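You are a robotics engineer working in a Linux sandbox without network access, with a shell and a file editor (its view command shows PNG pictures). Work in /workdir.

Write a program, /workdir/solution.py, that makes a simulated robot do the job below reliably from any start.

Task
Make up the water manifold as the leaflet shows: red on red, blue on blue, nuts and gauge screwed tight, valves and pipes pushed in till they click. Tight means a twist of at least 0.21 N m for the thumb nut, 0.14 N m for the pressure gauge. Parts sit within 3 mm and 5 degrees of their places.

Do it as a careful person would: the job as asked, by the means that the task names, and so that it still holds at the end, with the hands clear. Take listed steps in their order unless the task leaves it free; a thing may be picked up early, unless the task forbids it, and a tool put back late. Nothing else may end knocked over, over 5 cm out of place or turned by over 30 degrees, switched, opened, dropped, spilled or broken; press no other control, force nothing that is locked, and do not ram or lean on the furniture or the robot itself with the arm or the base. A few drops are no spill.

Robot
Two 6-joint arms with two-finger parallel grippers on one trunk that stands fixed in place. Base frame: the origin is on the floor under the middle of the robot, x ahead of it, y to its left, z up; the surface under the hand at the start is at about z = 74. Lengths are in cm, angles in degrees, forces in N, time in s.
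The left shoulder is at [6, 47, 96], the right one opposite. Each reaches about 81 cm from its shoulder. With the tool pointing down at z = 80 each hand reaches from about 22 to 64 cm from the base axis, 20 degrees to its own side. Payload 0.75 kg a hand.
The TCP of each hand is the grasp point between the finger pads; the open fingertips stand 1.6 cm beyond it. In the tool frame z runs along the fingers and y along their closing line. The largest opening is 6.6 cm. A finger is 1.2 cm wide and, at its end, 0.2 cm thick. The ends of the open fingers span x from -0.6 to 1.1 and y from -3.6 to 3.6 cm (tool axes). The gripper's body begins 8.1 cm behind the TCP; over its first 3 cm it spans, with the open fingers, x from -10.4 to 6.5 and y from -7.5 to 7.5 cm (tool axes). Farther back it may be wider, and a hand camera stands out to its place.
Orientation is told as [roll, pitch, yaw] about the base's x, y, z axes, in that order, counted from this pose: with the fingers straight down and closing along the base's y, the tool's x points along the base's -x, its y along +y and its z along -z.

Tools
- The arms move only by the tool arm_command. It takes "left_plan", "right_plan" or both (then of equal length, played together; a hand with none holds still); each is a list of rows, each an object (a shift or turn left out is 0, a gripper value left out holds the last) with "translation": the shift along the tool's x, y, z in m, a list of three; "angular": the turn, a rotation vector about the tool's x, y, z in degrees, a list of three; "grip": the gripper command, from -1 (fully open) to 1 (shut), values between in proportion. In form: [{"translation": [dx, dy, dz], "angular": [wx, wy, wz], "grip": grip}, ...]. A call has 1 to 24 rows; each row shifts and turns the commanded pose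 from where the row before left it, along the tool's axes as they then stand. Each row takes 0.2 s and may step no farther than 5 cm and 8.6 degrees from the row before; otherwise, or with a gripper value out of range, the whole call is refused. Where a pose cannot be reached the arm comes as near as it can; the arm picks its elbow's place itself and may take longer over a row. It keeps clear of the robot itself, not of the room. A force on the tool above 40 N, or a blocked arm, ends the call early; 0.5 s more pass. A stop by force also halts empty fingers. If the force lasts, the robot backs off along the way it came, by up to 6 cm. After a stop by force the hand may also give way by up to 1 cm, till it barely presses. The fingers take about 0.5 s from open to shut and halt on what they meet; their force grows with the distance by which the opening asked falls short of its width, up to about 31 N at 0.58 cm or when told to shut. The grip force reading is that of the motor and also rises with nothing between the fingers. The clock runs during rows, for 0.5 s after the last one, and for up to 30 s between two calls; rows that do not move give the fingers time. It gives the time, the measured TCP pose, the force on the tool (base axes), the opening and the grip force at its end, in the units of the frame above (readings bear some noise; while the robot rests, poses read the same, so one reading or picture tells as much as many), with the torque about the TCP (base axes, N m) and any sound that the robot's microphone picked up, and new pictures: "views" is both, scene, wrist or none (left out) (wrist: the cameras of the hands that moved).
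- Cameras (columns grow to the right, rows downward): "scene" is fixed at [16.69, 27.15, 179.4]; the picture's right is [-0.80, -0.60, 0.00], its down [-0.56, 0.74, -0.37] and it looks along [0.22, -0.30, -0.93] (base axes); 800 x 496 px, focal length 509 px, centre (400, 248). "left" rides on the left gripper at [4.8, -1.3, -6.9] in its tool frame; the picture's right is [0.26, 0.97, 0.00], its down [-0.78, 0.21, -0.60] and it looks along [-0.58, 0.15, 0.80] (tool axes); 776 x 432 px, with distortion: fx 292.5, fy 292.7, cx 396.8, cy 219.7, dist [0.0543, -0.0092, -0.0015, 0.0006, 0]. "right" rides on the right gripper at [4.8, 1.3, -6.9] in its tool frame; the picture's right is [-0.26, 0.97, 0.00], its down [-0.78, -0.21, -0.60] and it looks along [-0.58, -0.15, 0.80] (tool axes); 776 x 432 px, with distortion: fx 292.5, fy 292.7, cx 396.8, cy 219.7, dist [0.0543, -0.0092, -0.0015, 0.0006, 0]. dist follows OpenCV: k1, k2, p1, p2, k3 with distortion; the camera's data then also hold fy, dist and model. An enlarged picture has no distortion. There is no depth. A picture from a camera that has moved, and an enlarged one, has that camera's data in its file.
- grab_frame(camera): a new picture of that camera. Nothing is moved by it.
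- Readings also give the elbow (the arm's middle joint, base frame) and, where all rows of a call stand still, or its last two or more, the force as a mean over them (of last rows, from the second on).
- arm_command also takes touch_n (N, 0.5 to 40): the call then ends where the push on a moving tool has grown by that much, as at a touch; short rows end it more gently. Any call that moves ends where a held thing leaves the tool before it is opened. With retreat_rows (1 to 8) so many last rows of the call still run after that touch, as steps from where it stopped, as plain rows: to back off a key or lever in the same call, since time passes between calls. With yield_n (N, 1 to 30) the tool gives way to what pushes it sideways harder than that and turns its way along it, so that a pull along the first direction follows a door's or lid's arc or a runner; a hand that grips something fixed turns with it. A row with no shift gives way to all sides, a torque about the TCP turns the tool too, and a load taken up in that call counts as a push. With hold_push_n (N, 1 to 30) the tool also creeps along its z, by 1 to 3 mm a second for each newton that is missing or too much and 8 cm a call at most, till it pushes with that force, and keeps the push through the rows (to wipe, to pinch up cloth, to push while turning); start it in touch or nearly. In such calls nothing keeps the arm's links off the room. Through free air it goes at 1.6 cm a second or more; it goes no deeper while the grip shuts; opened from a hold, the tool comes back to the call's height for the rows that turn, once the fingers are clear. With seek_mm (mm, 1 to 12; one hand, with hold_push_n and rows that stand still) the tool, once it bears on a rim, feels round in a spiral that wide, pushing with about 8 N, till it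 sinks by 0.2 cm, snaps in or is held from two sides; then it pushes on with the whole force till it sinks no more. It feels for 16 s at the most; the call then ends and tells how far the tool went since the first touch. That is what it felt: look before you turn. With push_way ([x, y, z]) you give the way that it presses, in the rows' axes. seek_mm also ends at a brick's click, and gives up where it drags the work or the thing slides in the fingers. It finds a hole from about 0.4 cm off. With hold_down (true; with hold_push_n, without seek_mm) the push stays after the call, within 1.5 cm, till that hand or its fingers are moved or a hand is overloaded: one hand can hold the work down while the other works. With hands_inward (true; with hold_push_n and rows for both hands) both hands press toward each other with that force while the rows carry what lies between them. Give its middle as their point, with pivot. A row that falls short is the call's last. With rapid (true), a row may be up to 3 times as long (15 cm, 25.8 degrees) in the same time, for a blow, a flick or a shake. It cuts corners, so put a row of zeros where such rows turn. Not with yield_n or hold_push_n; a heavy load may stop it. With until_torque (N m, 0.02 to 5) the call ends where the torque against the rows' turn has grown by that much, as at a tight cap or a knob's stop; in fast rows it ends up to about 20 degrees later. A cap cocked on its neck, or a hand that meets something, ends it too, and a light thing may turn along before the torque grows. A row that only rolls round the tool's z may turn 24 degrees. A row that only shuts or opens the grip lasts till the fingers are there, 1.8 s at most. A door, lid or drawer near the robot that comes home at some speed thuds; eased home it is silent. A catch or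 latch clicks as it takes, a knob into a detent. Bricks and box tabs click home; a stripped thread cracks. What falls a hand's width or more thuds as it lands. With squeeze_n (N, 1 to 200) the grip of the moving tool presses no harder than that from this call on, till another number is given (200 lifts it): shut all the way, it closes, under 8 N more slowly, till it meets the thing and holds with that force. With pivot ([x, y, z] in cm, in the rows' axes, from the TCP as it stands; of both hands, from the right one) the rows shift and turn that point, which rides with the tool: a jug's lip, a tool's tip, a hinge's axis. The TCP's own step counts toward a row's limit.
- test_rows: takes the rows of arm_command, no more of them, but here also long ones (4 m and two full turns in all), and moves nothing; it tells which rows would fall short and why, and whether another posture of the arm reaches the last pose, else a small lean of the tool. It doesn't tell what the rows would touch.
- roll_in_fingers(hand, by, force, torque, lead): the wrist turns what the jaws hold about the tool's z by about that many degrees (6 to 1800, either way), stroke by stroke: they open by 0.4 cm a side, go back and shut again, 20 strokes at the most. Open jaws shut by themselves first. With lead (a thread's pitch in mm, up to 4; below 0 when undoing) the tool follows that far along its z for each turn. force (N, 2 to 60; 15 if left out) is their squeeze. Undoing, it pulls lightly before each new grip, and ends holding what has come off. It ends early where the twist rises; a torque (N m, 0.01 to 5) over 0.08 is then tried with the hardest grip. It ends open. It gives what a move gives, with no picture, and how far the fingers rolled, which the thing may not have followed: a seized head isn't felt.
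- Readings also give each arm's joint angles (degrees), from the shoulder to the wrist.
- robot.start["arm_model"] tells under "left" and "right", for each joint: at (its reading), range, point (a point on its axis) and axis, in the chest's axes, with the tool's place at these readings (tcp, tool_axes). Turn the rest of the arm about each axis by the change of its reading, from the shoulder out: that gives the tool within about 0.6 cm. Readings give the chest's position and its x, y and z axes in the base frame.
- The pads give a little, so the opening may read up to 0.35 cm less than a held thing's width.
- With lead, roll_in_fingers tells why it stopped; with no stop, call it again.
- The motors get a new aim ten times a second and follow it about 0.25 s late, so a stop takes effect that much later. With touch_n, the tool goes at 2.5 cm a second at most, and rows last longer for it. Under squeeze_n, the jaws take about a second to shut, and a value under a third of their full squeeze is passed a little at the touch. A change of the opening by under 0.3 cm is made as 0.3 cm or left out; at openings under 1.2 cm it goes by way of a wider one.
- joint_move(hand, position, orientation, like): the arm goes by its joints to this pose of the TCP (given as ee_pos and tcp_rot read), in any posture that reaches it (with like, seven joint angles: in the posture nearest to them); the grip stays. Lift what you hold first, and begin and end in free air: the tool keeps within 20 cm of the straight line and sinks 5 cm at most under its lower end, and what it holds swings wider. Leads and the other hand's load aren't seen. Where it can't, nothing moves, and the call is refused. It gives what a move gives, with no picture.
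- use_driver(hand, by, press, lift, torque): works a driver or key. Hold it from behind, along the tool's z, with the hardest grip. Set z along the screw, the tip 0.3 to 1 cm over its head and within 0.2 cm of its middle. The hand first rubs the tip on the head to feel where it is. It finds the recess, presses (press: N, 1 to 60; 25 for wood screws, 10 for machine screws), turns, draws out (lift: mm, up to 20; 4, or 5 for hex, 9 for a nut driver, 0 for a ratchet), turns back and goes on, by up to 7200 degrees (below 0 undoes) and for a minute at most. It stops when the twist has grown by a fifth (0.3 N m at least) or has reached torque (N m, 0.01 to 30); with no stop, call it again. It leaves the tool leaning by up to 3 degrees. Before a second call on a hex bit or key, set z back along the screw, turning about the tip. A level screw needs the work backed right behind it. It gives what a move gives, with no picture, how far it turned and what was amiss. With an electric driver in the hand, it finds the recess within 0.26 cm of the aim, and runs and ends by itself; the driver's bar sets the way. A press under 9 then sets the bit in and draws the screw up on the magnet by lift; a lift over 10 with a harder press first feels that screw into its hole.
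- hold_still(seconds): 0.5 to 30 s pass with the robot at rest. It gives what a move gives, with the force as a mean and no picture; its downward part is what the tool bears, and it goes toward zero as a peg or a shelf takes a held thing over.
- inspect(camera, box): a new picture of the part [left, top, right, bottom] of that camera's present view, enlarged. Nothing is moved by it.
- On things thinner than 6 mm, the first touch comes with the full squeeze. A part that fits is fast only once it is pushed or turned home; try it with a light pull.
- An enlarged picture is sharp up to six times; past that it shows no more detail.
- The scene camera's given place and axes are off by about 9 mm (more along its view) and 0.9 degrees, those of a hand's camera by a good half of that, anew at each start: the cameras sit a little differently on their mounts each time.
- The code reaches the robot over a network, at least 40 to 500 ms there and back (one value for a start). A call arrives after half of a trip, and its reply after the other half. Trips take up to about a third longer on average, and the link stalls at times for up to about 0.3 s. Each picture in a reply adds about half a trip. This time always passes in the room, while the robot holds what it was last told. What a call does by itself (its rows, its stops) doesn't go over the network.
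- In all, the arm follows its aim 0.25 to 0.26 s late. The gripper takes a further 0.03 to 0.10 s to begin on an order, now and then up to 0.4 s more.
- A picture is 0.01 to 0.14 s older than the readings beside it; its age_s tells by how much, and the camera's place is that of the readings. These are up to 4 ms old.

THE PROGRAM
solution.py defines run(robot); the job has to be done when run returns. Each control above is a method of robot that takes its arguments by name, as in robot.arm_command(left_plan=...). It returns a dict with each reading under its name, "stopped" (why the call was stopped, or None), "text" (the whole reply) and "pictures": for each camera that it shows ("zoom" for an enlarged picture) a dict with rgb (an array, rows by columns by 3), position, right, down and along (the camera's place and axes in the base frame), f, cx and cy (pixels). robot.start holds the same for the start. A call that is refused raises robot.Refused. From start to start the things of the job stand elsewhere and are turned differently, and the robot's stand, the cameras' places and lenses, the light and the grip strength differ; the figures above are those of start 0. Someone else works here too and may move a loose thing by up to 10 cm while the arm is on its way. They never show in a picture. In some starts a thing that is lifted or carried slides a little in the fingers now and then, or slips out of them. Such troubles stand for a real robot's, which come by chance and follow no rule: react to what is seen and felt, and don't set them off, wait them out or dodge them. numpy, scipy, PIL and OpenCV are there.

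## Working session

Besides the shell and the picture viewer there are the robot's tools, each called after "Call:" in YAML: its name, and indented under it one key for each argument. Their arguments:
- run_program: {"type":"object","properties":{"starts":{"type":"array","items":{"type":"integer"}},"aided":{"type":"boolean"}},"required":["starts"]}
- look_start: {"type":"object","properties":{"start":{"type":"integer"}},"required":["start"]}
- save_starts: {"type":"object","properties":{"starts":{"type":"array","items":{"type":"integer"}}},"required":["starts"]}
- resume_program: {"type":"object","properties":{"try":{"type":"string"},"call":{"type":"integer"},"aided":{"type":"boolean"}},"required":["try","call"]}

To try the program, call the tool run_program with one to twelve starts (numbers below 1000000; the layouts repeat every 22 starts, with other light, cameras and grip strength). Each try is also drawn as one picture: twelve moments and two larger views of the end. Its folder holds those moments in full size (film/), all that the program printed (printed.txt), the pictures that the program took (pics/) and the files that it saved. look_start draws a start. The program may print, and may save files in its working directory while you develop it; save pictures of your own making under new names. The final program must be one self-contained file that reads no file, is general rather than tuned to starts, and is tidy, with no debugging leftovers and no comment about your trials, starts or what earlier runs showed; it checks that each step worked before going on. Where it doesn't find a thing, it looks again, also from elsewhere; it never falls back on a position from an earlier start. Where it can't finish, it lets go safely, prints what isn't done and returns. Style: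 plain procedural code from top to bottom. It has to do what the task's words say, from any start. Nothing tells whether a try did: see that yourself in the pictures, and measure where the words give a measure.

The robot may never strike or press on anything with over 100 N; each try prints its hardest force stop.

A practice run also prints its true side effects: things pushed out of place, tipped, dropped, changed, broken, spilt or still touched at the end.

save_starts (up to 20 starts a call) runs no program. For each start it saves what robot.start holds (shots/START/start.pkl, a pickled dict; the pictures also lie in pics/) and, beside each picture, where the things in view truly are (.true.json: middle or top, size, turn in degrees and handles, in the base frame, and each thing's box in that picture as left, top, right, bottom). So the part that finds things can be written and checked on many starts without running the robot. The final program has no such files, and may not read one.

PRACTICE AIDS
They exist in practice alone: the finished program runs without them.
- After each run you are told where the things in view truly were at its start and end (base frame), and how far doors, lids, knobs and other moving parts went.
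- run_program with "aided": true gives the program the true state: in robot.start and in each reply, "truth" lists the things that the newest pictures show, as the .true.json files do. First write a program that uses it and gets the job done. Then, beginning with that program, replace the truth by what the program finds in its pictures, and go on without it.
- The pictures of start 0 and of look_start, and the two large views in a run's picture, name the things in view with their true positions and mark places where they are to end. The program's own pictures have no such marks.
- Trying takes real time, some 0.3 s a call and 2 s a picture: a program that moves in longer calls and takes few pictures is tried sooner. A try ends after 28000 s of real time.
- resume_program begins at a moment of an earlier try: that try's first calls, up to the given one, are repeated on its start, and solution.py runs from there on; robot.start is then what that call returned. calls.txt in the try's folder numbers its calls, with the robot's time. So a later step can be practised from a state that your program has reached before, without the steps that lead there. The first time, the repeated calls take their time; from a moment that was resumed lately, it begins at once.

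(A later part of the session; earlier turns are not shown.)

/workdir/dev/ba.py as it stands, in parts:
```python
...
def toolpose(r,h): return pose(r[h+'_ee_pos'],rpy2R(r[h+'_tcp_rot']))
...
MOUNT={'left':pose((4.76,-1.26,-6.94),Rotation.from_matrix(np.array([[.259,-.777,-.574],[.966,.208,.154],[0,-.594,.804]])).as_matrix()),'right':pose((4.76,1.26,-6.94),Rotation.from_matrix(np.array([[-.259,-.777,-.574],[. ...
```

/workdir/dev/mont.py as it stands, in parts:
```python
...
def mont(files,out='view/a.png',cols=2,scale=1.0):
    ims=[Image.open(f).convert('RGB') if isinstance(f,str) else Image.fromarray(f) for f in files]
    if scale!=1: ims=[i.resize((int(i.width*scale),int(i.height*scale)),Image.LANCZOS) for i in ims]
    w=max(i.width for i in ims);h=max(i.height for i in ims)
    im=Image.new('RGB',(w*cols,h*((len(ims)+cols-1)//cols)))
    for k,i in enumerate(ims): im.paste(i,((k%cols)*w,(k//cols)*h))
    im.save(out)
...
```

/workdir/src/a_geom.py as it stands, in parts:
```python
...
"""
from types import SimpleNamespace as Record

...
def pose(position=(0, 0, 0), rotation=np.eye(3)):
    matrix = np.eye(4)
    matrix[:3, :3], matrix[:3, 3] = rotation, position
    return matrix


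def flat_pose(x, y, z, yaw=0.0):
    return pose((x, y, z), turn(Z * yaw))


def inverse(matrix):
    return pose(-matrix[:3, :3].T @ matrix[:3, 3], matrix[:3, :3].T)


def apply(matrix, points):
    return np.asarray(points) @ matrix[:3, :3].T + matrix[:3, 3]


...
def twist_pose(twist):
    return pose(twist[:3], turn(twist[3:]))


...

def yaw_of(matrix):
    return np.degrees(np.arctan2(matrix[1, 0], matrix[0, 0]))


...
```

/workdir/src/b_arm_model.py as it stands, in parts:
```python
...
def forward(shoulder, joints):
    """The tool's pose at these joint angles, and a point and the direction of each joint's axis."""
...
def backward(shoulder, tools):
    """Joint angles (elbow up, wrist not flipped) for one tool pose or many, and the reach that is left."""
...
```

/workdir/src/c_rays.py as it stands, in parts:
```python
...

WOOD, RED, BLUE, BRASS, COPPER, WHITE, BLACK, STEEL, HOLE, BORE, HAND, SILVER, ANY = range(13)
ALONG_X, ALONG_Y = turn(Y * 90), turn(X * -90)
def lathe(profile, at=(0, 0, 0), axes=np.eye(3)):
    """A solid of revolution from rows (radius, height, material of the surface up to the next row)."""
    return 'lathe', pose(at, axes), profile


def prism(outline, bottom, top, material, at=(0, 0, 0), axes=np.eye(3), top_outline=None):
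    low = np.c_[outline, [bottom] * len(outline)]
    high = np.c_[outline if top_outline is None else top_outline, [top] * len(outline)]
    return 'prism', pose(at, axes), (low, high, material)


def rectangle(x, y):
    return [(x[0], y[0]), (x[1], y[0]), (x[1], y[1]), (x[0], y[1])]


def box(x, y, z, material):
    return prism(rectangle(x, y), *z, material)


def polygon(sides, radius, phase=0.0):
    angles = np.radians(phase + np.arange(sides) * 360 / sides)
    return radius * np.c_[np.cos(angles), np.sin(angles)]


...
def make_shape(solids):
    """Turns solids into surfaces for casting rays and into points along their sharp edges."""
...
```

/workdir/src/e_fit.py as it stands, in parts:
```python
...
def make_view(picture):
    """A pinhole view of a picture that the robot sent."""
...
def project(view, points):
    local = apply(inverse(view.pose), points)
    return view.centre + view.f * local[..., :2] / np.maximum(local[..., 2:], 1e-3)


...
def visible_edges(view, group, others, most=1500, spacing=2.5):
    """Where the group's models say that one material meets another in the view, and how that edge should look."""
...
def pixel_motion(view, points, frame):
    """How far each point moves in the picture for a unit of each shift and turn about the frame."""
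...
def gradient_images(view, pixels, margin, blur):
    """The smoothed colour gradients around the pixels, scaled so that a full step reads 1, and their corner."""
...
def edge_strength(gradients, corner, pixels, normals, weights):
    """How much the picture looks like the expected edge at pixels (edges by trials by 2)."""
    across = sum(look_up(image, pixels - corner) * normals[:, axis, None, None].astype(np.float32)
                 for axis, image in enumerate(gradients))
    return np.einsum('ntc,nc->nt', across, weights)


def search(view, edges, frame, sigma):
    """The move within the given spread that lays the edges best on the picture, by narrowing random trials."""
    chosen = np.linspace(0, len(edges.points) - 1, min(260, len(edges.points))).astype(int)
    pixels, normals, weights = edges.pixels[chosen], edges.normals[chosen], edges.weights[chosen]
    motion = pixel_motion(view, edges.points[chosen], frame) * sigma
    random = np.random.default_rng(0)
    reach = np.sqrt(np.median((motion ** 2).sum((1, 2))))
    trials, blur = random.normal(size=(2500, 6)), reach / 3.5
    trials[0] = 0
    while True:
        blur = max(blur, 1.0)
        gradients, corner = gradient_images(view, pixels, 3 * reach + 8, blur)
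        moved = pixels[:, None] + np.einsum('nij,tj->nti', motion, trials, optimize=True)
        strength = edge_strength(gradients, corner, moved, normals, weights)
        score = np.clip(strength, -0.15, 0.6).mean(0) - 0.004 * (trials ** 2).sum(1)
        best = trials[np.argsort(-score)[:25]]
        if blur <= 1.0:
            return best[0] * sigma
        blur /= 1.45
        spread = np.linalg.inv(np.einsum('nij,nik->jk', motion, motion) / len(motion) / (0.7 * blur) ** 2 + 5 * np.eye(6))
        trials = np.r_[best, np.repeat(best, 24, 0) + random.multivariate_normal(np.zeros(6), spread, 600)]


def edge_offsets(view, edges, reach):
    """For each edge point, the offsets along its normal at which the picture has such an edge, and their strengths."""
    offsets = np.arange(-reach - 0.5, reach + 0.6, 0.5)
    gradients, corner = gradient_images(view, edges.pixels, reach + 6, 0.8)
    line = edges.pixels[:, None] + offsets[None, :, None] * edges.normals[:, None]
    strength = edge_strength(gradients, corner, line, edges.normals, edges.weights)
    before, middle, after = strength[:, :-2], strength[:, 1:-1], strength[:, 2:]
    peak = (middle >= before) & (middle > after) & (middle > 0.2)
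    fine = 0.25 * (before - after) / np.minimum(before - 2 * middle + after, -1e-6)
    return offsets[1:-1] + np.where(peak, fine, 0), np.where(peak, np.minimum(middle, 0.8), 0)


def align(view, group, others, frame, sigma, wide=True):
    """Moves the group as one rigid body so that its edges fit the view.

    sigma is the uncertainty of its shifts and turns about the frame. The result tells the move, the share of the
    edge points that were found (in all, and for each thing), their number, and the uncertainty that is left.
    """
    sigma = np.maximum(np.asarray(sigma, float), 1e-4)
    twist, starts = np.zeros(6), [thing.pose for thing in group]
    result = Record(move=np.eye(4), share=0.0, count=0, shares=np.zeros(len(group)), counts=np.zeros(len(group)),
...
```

```bash
cd /workdir && cat > dev/m7.py <<'EOF'
__import__('sys').path.insert(0,'/workdir/dev')
from ba import *
SH=np.array([[6.0,47,96.0],[6.0,-47,96.0]])
def lean(p,R=57.5):
    out=[]
    a=np.radians(np.arange(0,70,1.))
    for s in SH:
        d=np.hypot(np.linalg.norm(p[:,:2]-s[:2],axis=1)[:,None]-20*np.sin(a),p[:,2:]+20*np.cos(a)-96)
        ok=d<=R; out.append(np.where(ok.any(1),ok.argmax(1),90))
    return np.array(out)
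pts=[];own=[];names=[]
for k,y in ((0,-5.5),(1,5.5)):
    pts+=[(0,y,5)]+[(x,y,13) for x in (-2.9,2.9,8.7)]+[(x,y,21) for x in (-2.9,2.9,8.7)]; own+=[k]*7
pts+=[(-12.8,0,10),(12.8,0,10),(-8.7,5.5,12)]
pts=np.array(pts,float); own=np.array(own)
for s in range(20):
    tr=json.load(open(f'shots/{s}/pics/000_scene.true.json'))
    tr=tr if isinstance(tr,list) else [v for v in tr.values() if isinstance(v,list)][0]
    g=lambda n:[t for t in tr if t['name']==n][0]
    b,h,c=g('manifold backboard'),g('hot header'),g('cold header')
    H=flat_pose(*h['centre'],h['yaw'])@pose((-.6,0,0)); C=flat_pose(*c['centre'],c['yaw'])@pose((-.6,0,0))
    edge=min(H[0,3],C[0,3])-16.2-3
    print(s,b['yaw'],'edge~%.0f'%edge,end=' ')
    for yaws in ((-90,),(90,),(0,),(180,)):
        best=None
        for yaw in np.array(yaws)+np.arange(-30,31,10):
          for x in np.arange(30,50,1.):
            for y in np.arange(-20,30,1.):
                B=flat_pose(x,y,74,yaw); cs=apply(B,np.c_[rectangle((-16.5,16.5),(-10,10)),[0]*4])
                if cs[:,0].min()<edge-3: continue
                if apply(inverse(H),cs)[:,1].max()>-21.2 or apply(inverse(C),cs)[:,1].min()<21.2: continue
                l=lean(apply(B,pts)); o=l[own,np.arange(14)]; ot=l[1-own,np.arange(14)]
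                cost=np.minimum((o/20)**2,1.5+(ot/20)**2).sum()+((l[:,14:].min(0)/8)**2).sum()+5*max(0,o[0]-25)+5*max(0,o[7]-25)
                if best is None or cost<best[0]: best=(cost,x,y,yaw,np.where((o/20)**2<1.5+(ot/20)**2,o,ot).max(),((o/20)**2>1.5+(ot/20)**2).sum(),l[:,14:].min(0))
        print('| c%4.1f (%2.0f,%3.0f,%4d) L%2d ho%d %s'%best,end=' ')
    print()
EOF
python3 dev/m7.py
```

```text
0 -89.0 edge~26 | c 1.7 (33,  0, -90) L16 ho0 [0 0 0] | c 1.7 (33,  0,  90) L16 ho0 [0 0 0] | c15.6 (42, -5, -30) L24 ho6 [0 6 0] | c 3.9 (42, -3, 150) L23 ho0 [10  0  0] 
1 0.0 edge~27 | c 3.9 (35,  4, -90) L22 ho1 [0 0 0] | c 3.5 (35,  4,  90) L22 ho1 [0 0 0] | c27.2 (41,  3,   0) L33 ho5 [ 0 24  0] | c 8.8 (41, 12, 180) L23 ho2 [7 0 9] 
2 -95.0 edge~26 | c 1.9 (36,  0,-100) L18 ho0 [0 0 0] | c 2.0 (36,  1, 100) L17 ho0 [0 0 0] | c18.9 (43,  4,  30) L28 ho4 [ 0 10  0] | c 4.8 (40, -7, 180) L19 ho0 [14  0  0] 
3 -91.0 edge~25 | c64.2 (33, 14, -90) L21 ho5 [0 0 0] | c 9.1 (33, 14,  90) L22 ho4 [0 0 0] | c49.8 (39,  7,   0) L21 ho7 [ 0 12  0] | c 5.4 (39, 10, 180) L24 ho0 [6 0 9] 
4 12.0 edge~27 | c84.8 (35, 14, -90) L24 ho5 [0 0 0] | c 9.7 (35, 14,  90) L24 ho4 [0 0 0] | c86.1 (41,  8,   0) L23 ho7 [ 0 14  0] | c 8.8 (41, 12, 180) L23 ho2 [7 0 9] 
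5 -84.0 edge~26 | c 2.1 (34, -1, -90) L19 ho0 [0 0 0] | c 2.1 (34,  0,  90) L17 ho0 [0 0 0] | c18.9 (43, -4, -30) L28 ho4 [ 0 10  0] | c 4.6 (40, -8, 180) L21 ho0 [12  0  0] 
6 -163.0 edge~31 | c28.6 (39,  8, -90) L24 ho4 [0 0 0] | c 6.8 (39,  8,  90) L22 ho3 [0 0 0] | c52.8 (45,  1,   0) L27 ho10 [ 0 37  0] | c19.6 (45, 11, 180) L24 ho3 [18  0 19] 
7 -91.0 edge~25 | c 1.7 (33,  0, -90) L16 ho0 [0 0 0] | c 1.7 (33,  0,  90) L16 ho0 [0 0 0] | c15.6 (42,  5,  30) L24 ho6 [0 6 0] | c 3.4 (39, -8, 180) L19 ho0 [10  0  0] 
8 90.0 edge~27 | c 3.5 (35,  3, -90) L20 ho1 [0 0 0] | c 3.3 (35,  3,  90) L20 ho1 [0 0 0] | c23.4 (44,  3,  30) L32 ho4 [ 0 14  0] | c 8.8 (41, 12, 180) L23 ho2 [7 0 9] 
9 -89.0 edge~25 | c 2.0 (32,  3, -90) L21 ho0 [0 0 0] | c 2.2 (32,  3,  90) L22 ho0 [0 0 0] | c15.6 (42,  5,  30) L24 ho6 [0 6 0] | c 5.4 (39, 10, 180) L24 ho0 [6 0 9] 
10 -90.0 edge~25 | c 2.1 (33, -2, -90) L21 ho0 [0 0 0] | c 2.0 (33, -2,  90) L20 ho0 [0 0 0] | c15.6 (42, -5, -30) L24 ho6 [0 6 0] | c 3.4 (39, -8, 180) L19 ho0 [10  0  0] 
11 -93.0 edge~27 | c 2.5 (35, -1, -90) L20 ho0 [0 0 0] | c 2.6 (35, -1,  90) L20 ho0 [0 0 0] | c23.4 (44, -3, -30) L32 ho4 [ 0 14  0] | c 6.1 (41, -8, 180) L23 ho0 [14  0  0] 
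12 -5.0 edge~30 | c 6.2 (38,  5, -90) L21 ho2 [0 0 0] | c 4.9 (38,  5,  90) L19 ho2 [0 0 0] | c43.5 (44, -1,   0) L25 ho10 [ 0 35  0] | c15.4 (44, 12, 180) L22 ho4 [14  0 15] 
13 8.0 edge~31 | c 4.3 (38, -1, -90) L23 ho0 [0 0 0] | c 4.3 (38,  1,  90) L23 ho0 [0 0 0] | c48.7 (47,  3,  30) L38 ho7 [ 0 21  0] | c13.8 (47, -2, 150) L30 ho0 [23  0  5] 
14 172.0 edge~28 | c 2.4 (35,  0, -90) L18 ho0 [0 0 0] | c 2.4 (35,  0,  90) L18 ho0 [0 0 0] | c28.0 (44, -3, -20) L35 ho6 [ 0 20  0] | c 7.5 (42, -8, 180) L24 ho0 [16  0  0] 
15 85.0 edge~32 | c43.9 (39,  9, -90) L19 ho5 [0 0 0] | c 7.5 (39,  9,  90) L16 ho4 [0 0 0] | c91.3 (46,  3,   0) L33 ho9 [ 0 35  0] | c24.9 (46, 10, 180) L23 ho3 [22  0 23] 
16 -91.0 edge~27 | c 3.9 (35,  4, -90) L22 ho1 [0 0 0] | c 3.5 (35,  4,  90) L22 ho1 [0 0 0] | c27.2 (41,  3,   0) L33 ho5 [ 0 24  0] | c 8.8 (41, 12, 180) L23 ho2 [7 0 9] 
17 -93.0 edge~26 | c 6.9 (34,  9, -90) L24 ho2 [0 0 0] | c 5.9 (34,  9,  90) L19 ho3 [0 0 0] | c21.4 (40,  4,   0) L29 ho6 [ 0 19  0] | c 6.9 (40, 11, 180) L22 ho1 [6 0 9] 
18 -87.0 edge~30 | c 3.6 (37, -1, -90) L22 ho0 [0 0 0] | c 3.6 (37,  1,  90) L22 ho0 [0 0 0] | c33.0 (46,  2,  30) L38 ho5 [ 0 21  0] | c12.0 (46, -1, 150) L26 ho0 [23  0  4] 
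19 -175.0 edge~35 | c30.8 (43,  5, -90) L30 ho3 [0 0 0] | c 8.4 (43,  5,  90) L21 ho3 [0 0 0] | c136.5 (49, -1,   0) L36 ho14 [ 0 48  0] | c46.5 (49,  8, 180) L32 ho1 [33  0 34] 
```

```bash
cd /workdir && python3 - <<'EOF'
import sys; sys.path.insert(0,'dev')
from ba import *
L=pickle.load(open('runs/007_start0/log.pkl','rb'))
ims=[]
for i,k in ((2,4),(5,7),(8,10)):
    v=make_view(L[k][2]['pictures']['zoom']); T=toolpose(L[i][2],'right')
    ims.append(np.ascontiguousarray(v.rgb[::-1,::-1]))
g=lambda im:(255*(im/255.)**.55).astype(np.uint8)
ims=[g(i) for i in ims]
sc=np.array(Image.open('runs/003_start11/pics/000_scene.png').convert('RGB'))
print([i.shape for i in ims],[ (l[1].get('right_plan'),l[2]['right_gripper_width']) for l in L[12:16]])
mont(ims+[g(np.ascontiguousarray(L[3][2]['pictures']['left']['rgb'][::-1,::-1]))],cols=2)
EOF
```

```text
[(436, 776, 3), (436, 776, 3), (436, 776, 3)] [([{'grip': -0.5}], 4.99), ([{'grip': 0}], 3.29), ([{'grip': 0.5}], 1.7), ([{'grip': 1}], 0.0)]
```

View /workdir/view/a.png

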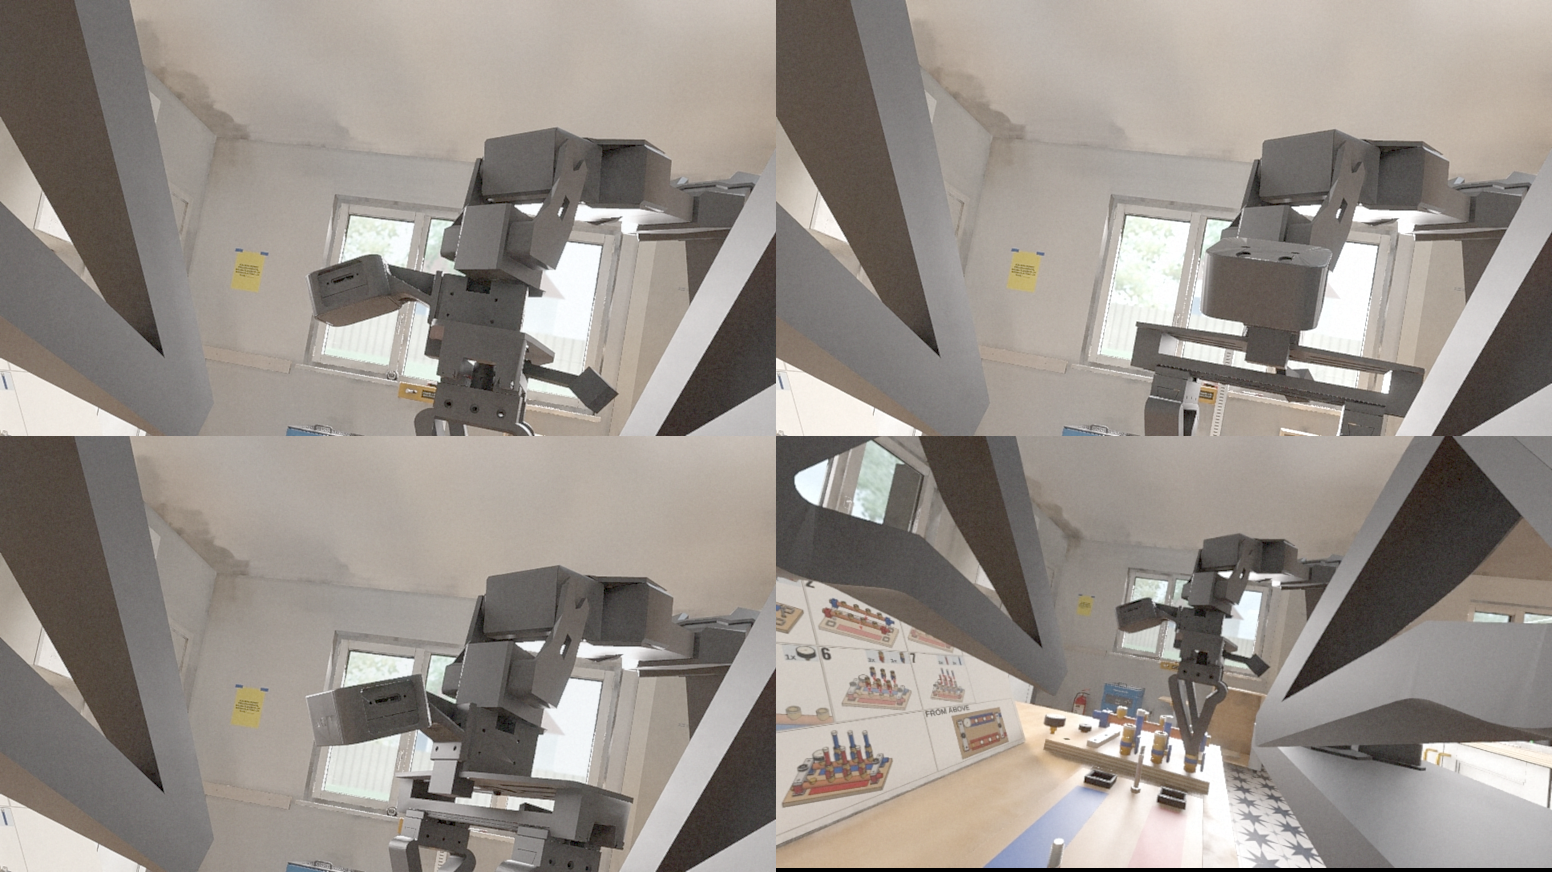

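```bash
cd /workdir
python3 - <<'EOF'
import sys; sys.path.insert(0,'dev')
from ba import *
L=pickle.load(open('runs/007_start0/log.pkl','rb'))
SH={'left':np.array([6.0,47,96.0]),'right':np.array([6.0,-47,96.0])}
DQ={'left':np.array([1.3,-.78,.96,-3.54,-.38,2.21]),'right':np.array([.17,-.22,-.92,-.29,1.06,3.65])}
MT={'left':[0,.3,-.05,-.45,.05,.07],'right':[-.15,0,0,.1,.2,.2]}
def true(r,h): return forward(SH[h],backward(SH[h],toolpose(r,h))[0]+DQ[h])[0]
ims=[]
for i,k,ax in ((2,4,0),(5,7,1)):
    v=make_view(L[k][2]['pictures']['zoom']); given=make_view(L[k-1][2]['pictures']['left']).pose
    cam=true(L[1][2],'left')@MOUNT['left']@twist_pose(np.array(MT['left']))
    v.pose=cam@inverse(given)@v.pose
    T=true(L[i][2],'right')
    im=cv2.resize((255*(v.rgb/255.)**.55).astype(np.uint8),None,fx=2,fy=2)
    for a in range(-12,13,2):
        for z in range(-24,-3,2):
            p=np.zeros(3); p[ax]=a; p[2]=z
            u=(project(v,apply(T,p))*2).astype(int); cv2.circle(im,tuple(map(int,u)),3,(255,0,0) if a==0 or z%10==0 else (0,200,0),-1)
    ims.append(np.ascontiguousarray(im[::-1,::-1][150:,450:]))
mont(ims,cols=1)
EOF
```

```text
(no output)
```

View /workdir/view/a.png

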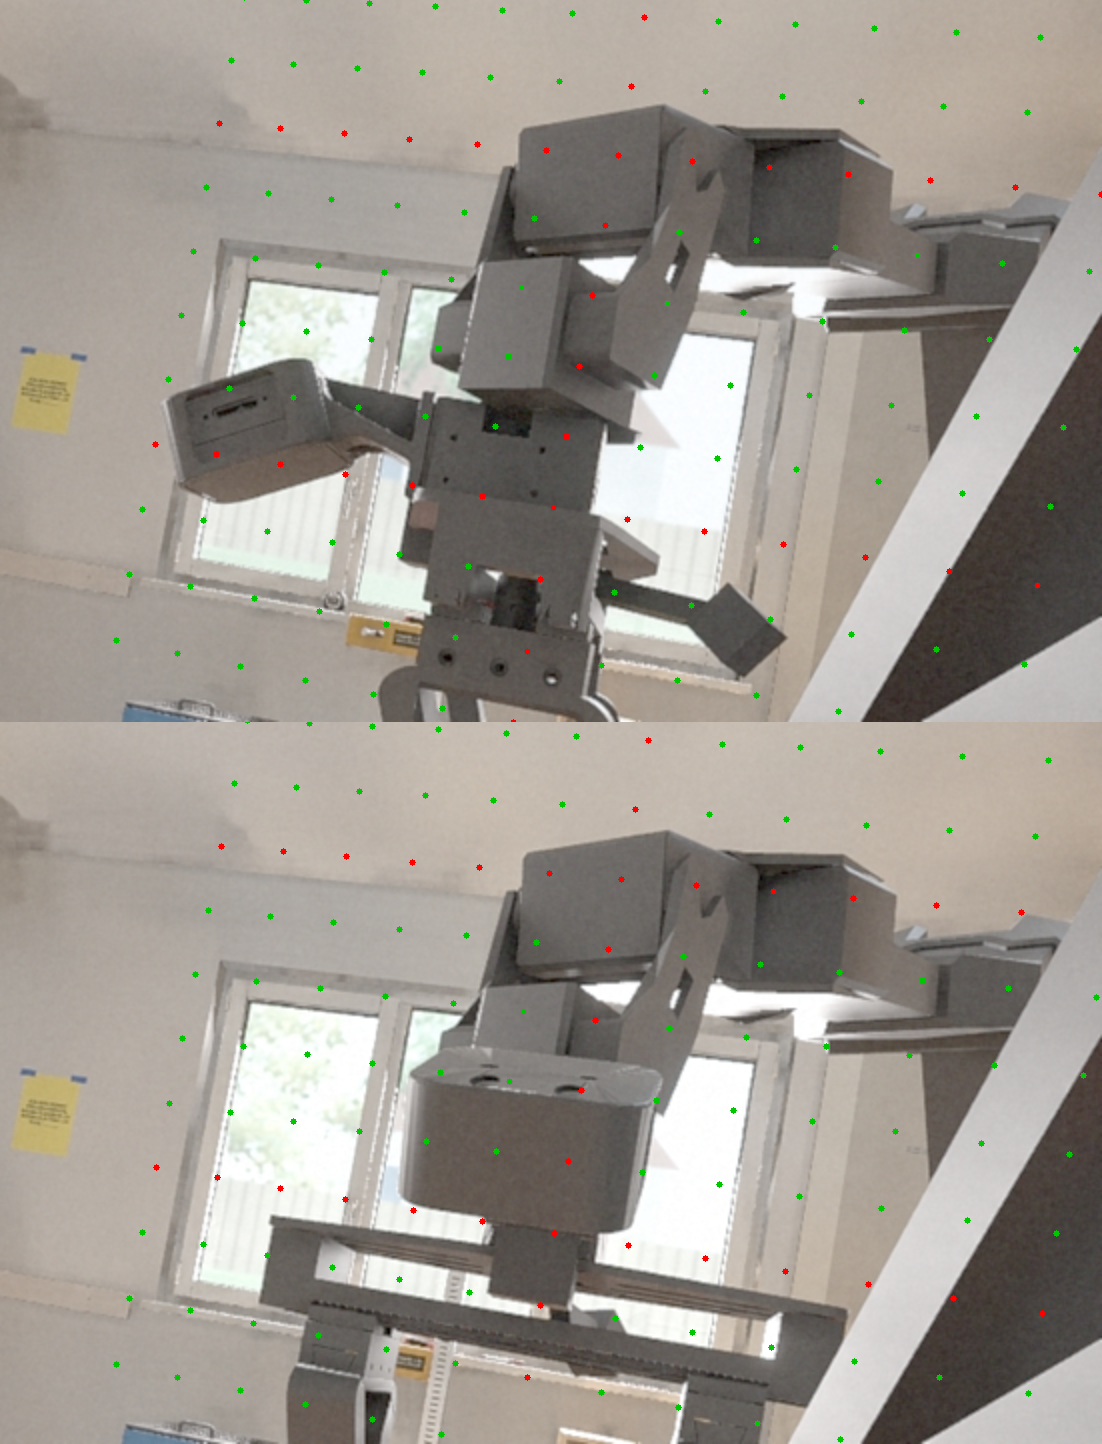

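```bash
cd /workdir && cat > src/d_parts.py <<'EOF'
# ---------------------------------------------------------------- the kit and the hand

TABLE, TRAY_HEIGHT, BOARD_HEIGHT = 74.0, 2.4, 2.0
STUD_X, ROW_Y, STUD_TOP, BLOCK_HEIGHT = 12.8, 5.5, 8.7, 4.1
PORT_X, GAUGE_X, PORT_TOP, GAUGE_PORT_TOP, VALVE_TOP, SOCKET_DEPTH = (-2.9, 2.9, 8.7), -8.7, 6.0, 5.2, 7.6, 2.0
SIDE = {RED: -1, BLUE: 1}
NAMES = {RED: 'red ', BLUE: 'blue ', None: ''}


def socket(bottom, top, at=(0, 0, 0)):
    return lathe([(1.2, bottom, BRASS), (1.2, top - 0.55, SILVER), (1.27, top - 0.55, SILVER), (1.27, top - 0.12, SILVER),
                  (1.2, top - 0.12, BRASS), (1.2, top, BRASS), (0.95, top, BRASS), (0.8, top - 0.15, BORE),
                  (0.8, top - SOCKET_DEPTH, BORE), (0, top - SOCKET_DEPTH, BORE)], at)


def dark_hole(radius, x, y, top):
    return lathe([(radius, top + 0.01, HOLE), (0, top + 0.01, HOLE)], (x, y, 0))


def board_solids(_):
    top = BOARD_HEIGHT
    solids = [box((-16.5, 16.5), (-10, 10), (0, top), WOOD)]
    solids += [box((-10, 10), (side * 3.125, side * 7.875), (top, top + 0.02), colour) for colour, side in SIDE.items()]
    for x in (-STUD_X, STUD_X):
        solids += [lathe([(0.4, top, ANY), (0.4, STUD_TOP - 1.5, STEEL), (0.4, STUD_TOP - 0.12, STEEL), (0.28, STUD_TOP, STEEL),
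                          (0, STUD_TOP, STEEL)], (x, 0, 0)), prism(polygon(6, 0.68), top, top + 0.6, ANY, (x, 0, 0))]
        for y in (-ROW_Y, ROW_Y):
            for side in (-1, 1):
                solids += [box((x - 1.52, x + 1.52), (y + side * 1.67, y + side * 2.0), (top, top + 0.94), BLACK),
                           box((x + side * 1.18, x + side * 1.52), (y - 2.0, y + 2.0), (top, top + 0.94), BLACK)]
    return solids


def header_solids(colour):
    axis = (0, 0, 2.6)
    solids = [lathe([(1.2, -11.75, COPPER), (1.2, 11.75, COPPER)], axis, ALONG_X),
              lathe([(1.1, 13.85, colour), (1.1, 16.1, colour), (0, 16.1, colour)], axis, ALONG_X),
              prism(polygon(6, 1.19), -14.7, -13.85, BRASS, axis, ALONG_X)]
    for x in (-STUD_X, STUD_X):
        solids += [box((x - 1.06, x + 1.06), (-1.55, 1.55), (0, BLOCK_HEIGHT), colour),
                   lathe([(0.3, BLOCK_HEIGHT, colour), (0.3, 4.7, colour), (0, 4.7, colour)], (x, 0, 0))]
    solids += [socket(3.2, PORT_TOP, (x, 0, 0)) for x in PORT_X]
    if colour == RED:
        return solids + [prism(polygon(8, 1.05), 3.4, 5.1, BRASS, (GAUGE_X, 0, 0))]
    top = GAUGE_PORT_TOP
    return solids + [lathe([(1.05, 3.2, BRASS), (1.05, top, BRASS), (0.75, top, BRASS), (0.6, top - 0.15, BORE),
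                            (0.6, top - 1.2, BORE), (0, top - 1.2, BORE)], (GAUGE_X, 0, 0))]


def valve_solids(colour):
    return [lathe([(0, 0, COPPER), (0.75, 0, COPPER), (0.75, 2.0, COPPER)]), prism(polygon(6, 1.2), 2.0, 3.2, BRASS),
            lathe([(1.2, 3.2, BRASS), (1.2, 3.64, colour), (1.2, 4.55, BRASS)]), socket(4.55, VALVE_TOP),
            box((-0.6, 0.6), (-2.42, -1.95), (2.68, 5.9), colour),
            lathe([(0.3, -1.95, BRASS), (0.3, -1.1, BRASS)], (0, 0, 3.9), ALONG_Y)]


def pipe_solids(colour):
    return [lathe([(0, 0, colour), (0.75, 0, colour), (0.75, 8.86, WHITE), (0.92, 8.86, WHITE), (0.92, 10, WHITE), (0, 10, WHITE)])]


def nut_solids(_):
    return [lathe([(0, 0, BRASS), (0.85, 0, BRASS), (0.85, 0.65, BRASS)]), prism(polygon(8, 1.5), 0.65, 1.7, BLACK),
            dark_hole(0.4, 0, 0, 1.7)]


def bar_solids(_):
    holes = ((0.35, -ROW_Y), (0.43, 0), (0.35, ROW_Y))
    return [box((-1.2, 1.2), (-6.8, 6.8), (0, 1.2), STEEL)] + [dark_hole(r, 0, y, top) for r, y in holes for top in (-0.02, 1.2)]


def gauge_solids(_):
    return [lathe([(0, 0, BRASS), (0.5, 0, BRASS), (0.5, 1.2, BRASS)]), prism(polygon(6, 0.8), 1.2, 2.4, BRASS),
            lathe([(0, 2.4, BLACK), (2.3, 2.4, BLACK), (2.3, 4.4, BLACK), (2.05, 4.4, WHITE), (0, 4.4, WHITE)])]


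def tray_slots(colour):
    """Where a tray holds its parts, seen from its header's place: kind, pose, and whether it is a hole."""
    side, top = SIDE[colour], TRAY_HEIGHT
    slots = [('header', flat_pose(0, 0, top), False), ('bar', flat_pose(7.7, side * 11.5, top), False),
             ('nut', flat_pose(14, side * 9, top), False)]
    for x in (-12, -5.5, 1):
        slots += [('valve', flat_pose(x, side * 17, 0.4, -90), True), ('pipe', flat_pose(x, side * 10, 0.3), True)]
    return slots + [('gauge', flat_pose(14, side * 17, top - 1.2), True)] * (colour == BLUE)


def tray_solids(colour):
    holes = [dark_hole(0.65 if kind == 'gauge' else 0.85, *slot[:2, 3], TRAY_HEIGHT)
             for kind, slot, hole in tray_slots(colour) if hole]
    return [box((-16.2, 16.8), (SIDE[colour] * -2.7, SIDE[colour] * 20.2), (0, TRAY_HEIGHT), WOOD)] + holes


def leaflet_solids(_):
    return [prism(rectangle((0, 19), (-21, 21)), 0, 28, PAPER, top_outline=rectangle((9.4, 9.6), (-21, 21)))]


def table_solids(_):
    return [box((20, 110), (-85, 85), (-3, 0), WOOD)]


# A finger's cross-sections from its tip back: z, its least and greatest x, and its inner and outer face.
FINGER = np.array([(1.6, -0.16, 0.82, 0, 0.15), (-3.2, -1.89, 1.82, 0.46, 2.1), (-3.8, -2.1, 2.2, 0.52, 2.2),
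                   (-4.6, -2.4, 3.0, 0.6, 2.6), (-5.9, -2.7, 3.0, 0.7, 2.6), (-8.1, -2.3, 2.5, 0.7, 2.6)])
PAD = np.array([0.2, 0, 0.7])


def finger_solids(side, tip_material=HAND):
    outlines = [rectangle(row[1:3], side * row[3:]) for row in FINGER]
    return [prism(outlines[i], FINGER[i, 0], FINGER[i + 1, 0], HAND if i else tip_material, top_outline=outlines[i + 1])
            for i in range(len(FINGER) - 1)]


SOLIDS = {'board': board_solids, 'header': header_solids, 'valve': valve_solids, 'pipe': pipe_solids, 'nut': nut_solids,
          'bar': bar_solids, 'gauge': gauge_solids, 'tray': tray_solids, 'leaflet': leaflet_solids, 'table': table_solids,
          'finger': finger_solids, 'fingertip': lambda side: finger_solids(side, BLACK)}


@cache
def shape_of(kind, colour):
    return make_shape(SOLIDS[kind](colour))


def make_thing(kind, colour=None, at=np.eye(4)):
    """A thing in the room. It rests on its base, if it has one, and moves with that."""
    return Record(kind=kind, colour=colour, shape=shape_of(kind, colour), pose=at, base=None, seat=None, lost=False)


def name_of(thing):
    return NAMES[thing.colour] + thing.kind


def centre_of(thing):
    return apply(thing.pose, (thing.shape.low + thing.shape.high) / 2)


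def root_of(thing):
    return thing if thing.base is None else root_of(thing.base)


def without(things, left_out):
    return [thing for thing in things if not any(thing is other for other in left_out)]


EOF
python3 - <<'EOF'
import re
p='/workdir/src/a_geom.py'; s=open(p).read()
s=s.replace("from types import SimpleNamespace as Record","from functools import cache\nfrom types import SimpleNamespace as Record")
s=s.replace("def yaw_of(matrix):","""def about(frame, twist):
    \"\"\"The move that shifts and turns things by a twist that is given in the frame's axes.\"\"\"
    return frame @ twist_pose(twist) @ inverse(frame)


def yaw_of(matrix):""")
open(p,'w').write(s)
p='/workdir/src/c_rays.py'; s=open(p).read()
s=s.replace("HAND, SILVER, ANY = range(13)","HAND, SILVER, PAPER, ANY = range(14)")
open(p,'w').write(s)
p='/workdir/src/e_fit.py'; s=open(p).read()
s=s.replace("         ANY: (","         PAPER: ((190, 180, 165), (0.3, 0.04, 0.05)), ANY: (")
i=s.index("def search(view"); j=s.index("def edge_offsets"); k=s.index("def align(")
search='''def search(view, edges, members, free):
    """The amount of a freedom that lays its things' edges best on the picture, by narrowing random trials."""
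    chosen = np.flatnonzero(members[edges.owner])
    size = free.spread.shape[1]
    if len(chosen) < 12:
        return np.zeros(size)
    chosen = chosen[np.linspace(0, len(chosen) - 1, min(260, len(chosen))).astype(int)]
    pixels, normals, weights = edges.pixels[chosen], edges.normals[chosen], edges.weights[chosen]
    motion = pixel_motion(view, edges.points[chosen], free.frame) @ free.spread
    random = np.random.default_rng(0)
    reach = np.sqrt(np.median((motion ** 2).sum((1, 2))))
    trials, blur = random.normal(size=(400 * size, size)), reach / 3.5
    trials[0] = 0
    while True:
        blur = max(blur, 1.0)
        gradients, corner = gradient_images(view, pixels, 3 * reach + 8, blur)
        moved = pixels[:, None] + np.einsum('nij,tj->nti', motion, trials, optimize=True)
        strength = edge_strength(gradients, corner, moved, normals, weights)
        score = np.clip(strength, -0.15, 0.6).mean(0) - 0.004 * (trials ** 2).sum(1)
        best = trials[np.argsort(-score)[:25]]
        if blur <= 1.0:
            return best[0]
        blur /= 1.45
        sharpness = np.einsum('nij,nik->jk', motion, motion) / len(motion) / (0.7 * blur) ** 2 + 5 * np.eye(size)
        trials = np.r_[best, np.repeat(best, 24, 0) + random.multivariate_normal(np.zeros(size), np.linalg.inv(sharpness), 600)]


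'''
fit='''def freedom(things, frame, spread):
    """Things that may move as one body; spread holds the likely shifts and turns about the frame."""
    spread = np.diag(spread) if np.ndim(spread) == 1 else spread
    return Record(things=things, frame=frame, spread=spread[:, spread.any(0)])


def fit(view, things, freedoms, others=(), wide=()):
    """Moves the things within their freedoms, the first outermost, till their edges fit the view.

    The freedoms listed in wide are searched first. The result tells each freedom's move and what stays uncertain
    of the first, and for each thing its pose, the number of its edge points in view and the share that was found.
    """
    members = np.array([[any(thing is member for member in free.things) for thing in things] for free in freedoms])
    ends = np.cumsum([free.spread.shape[1] for free in freedoms])
    parts = [slice(end - free.spread.shape[1], end) for end, free in zip(ends, freedoms)]
    amount, normal = np.zeros(ends[-1]), np.eye(ends[-1])
    counts, found = np.zeros(len(things)), np.zeros(len(things))

    def placed():
        moves = [about(free.frame, free.spread @ amount[part]) for free, part in zip(freedoms, parts)]
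        poses = np.array([thing.pose for thing in things])
        for move, inside in zip(moves[::-1], members[::-1]):
            poses[inside] = move @ poses[inside]
        return moves, poses

    def edges_now():
        return visible_edges(view, [Record(shape=thing.shape, pose=at) for thing, at in zip(things, placed()[1])], others)

    for index in wide:
        amount[parts[index]] = search(view, edges_now(), members[index], freedoms[index])
    for widths in ((3.0, 2.0, 1.5, 1.0), (1.5, 1.0, 0.8, 0.8)):
        edges = edges_now()
        if len(edges.points) < 12:
            break
        offsets, strengths = edge_offsets(view, edges, 2.5 * widths[0])
        slope = np.zeros((len(offsets), len(amount)))
        for free, part, inside, move in zip(freedoms, parts, members[:, edges.owner], placed()[0]):
            frame = pose(apply(move, free.frame[:3, 3]), free.frame[:3, :3])
            motion = pixel_motion(view, edges.points[inside], frame) @ free.spread
            slope[inside, part] = np.einsum('ni,nij->nj', edges.normals[inside], motion)
        change = np.zeros(len(amount))
        for width in np.repeat(widths, 2):
            match = strengths * np.exp(-0.5 * ((offsets - (slope @ change)[:, None]) / width) ** 2)
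            match /= (match.sum(1, keepdims=True) + 0.08) * (2 * width) ** 2
            normal = slope.T @ (slope * match.sum(1)[:, None]) + np.eye(len(amount))
            change = np.linalg.solve(normal, slope.T @ (match * offsets).sum(1) - amount)
        amount += change
        hit = ((np.abs(offsets - (slope @ change)[:, None]) < 1.3) & (strengths > 0)).any(1)
        counts, found = np.bincount(edges.owner, minlength=len(things)), np.bincount(edges.owner, hit, len(things))
    moves, poses = placed()
    spread = freedoms[0].spread
    return Record(moves=moves, poses=poses, counts=counts, shares=found / np.maximum(counts, 1), count=counts.sum(),
                  share=found.sum() / max(counts.sum(), 1), strain=np.linalg.norm(amount[parts[0]]),
                  covariance=spread @ np.linalg.inv(normal)[parts[0], parts[0]] @ spread.T)


'''
s=s[:i]+search+s[j:k]+fit
open(p,'w').write(s)
EOF
cp src/e_fit.py /tmp/e_fit_new.py; grep -n "align" dev/*.py | head
```

```text
dev/m1.py:17:            r=align(v,W,others,pose((42,0,76)),[1.2,1.2,1,.5,.5,.6])
dev/m1.py:21:            r=align(v,W,others,T,[.8,.8,.8,2.5,2.5,2.5])
dev/w0.py:23:    r=align(v,W,[table]+trays,pose((42,0,76)),[1.2,1.2,1,.5,.5,.6])
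```

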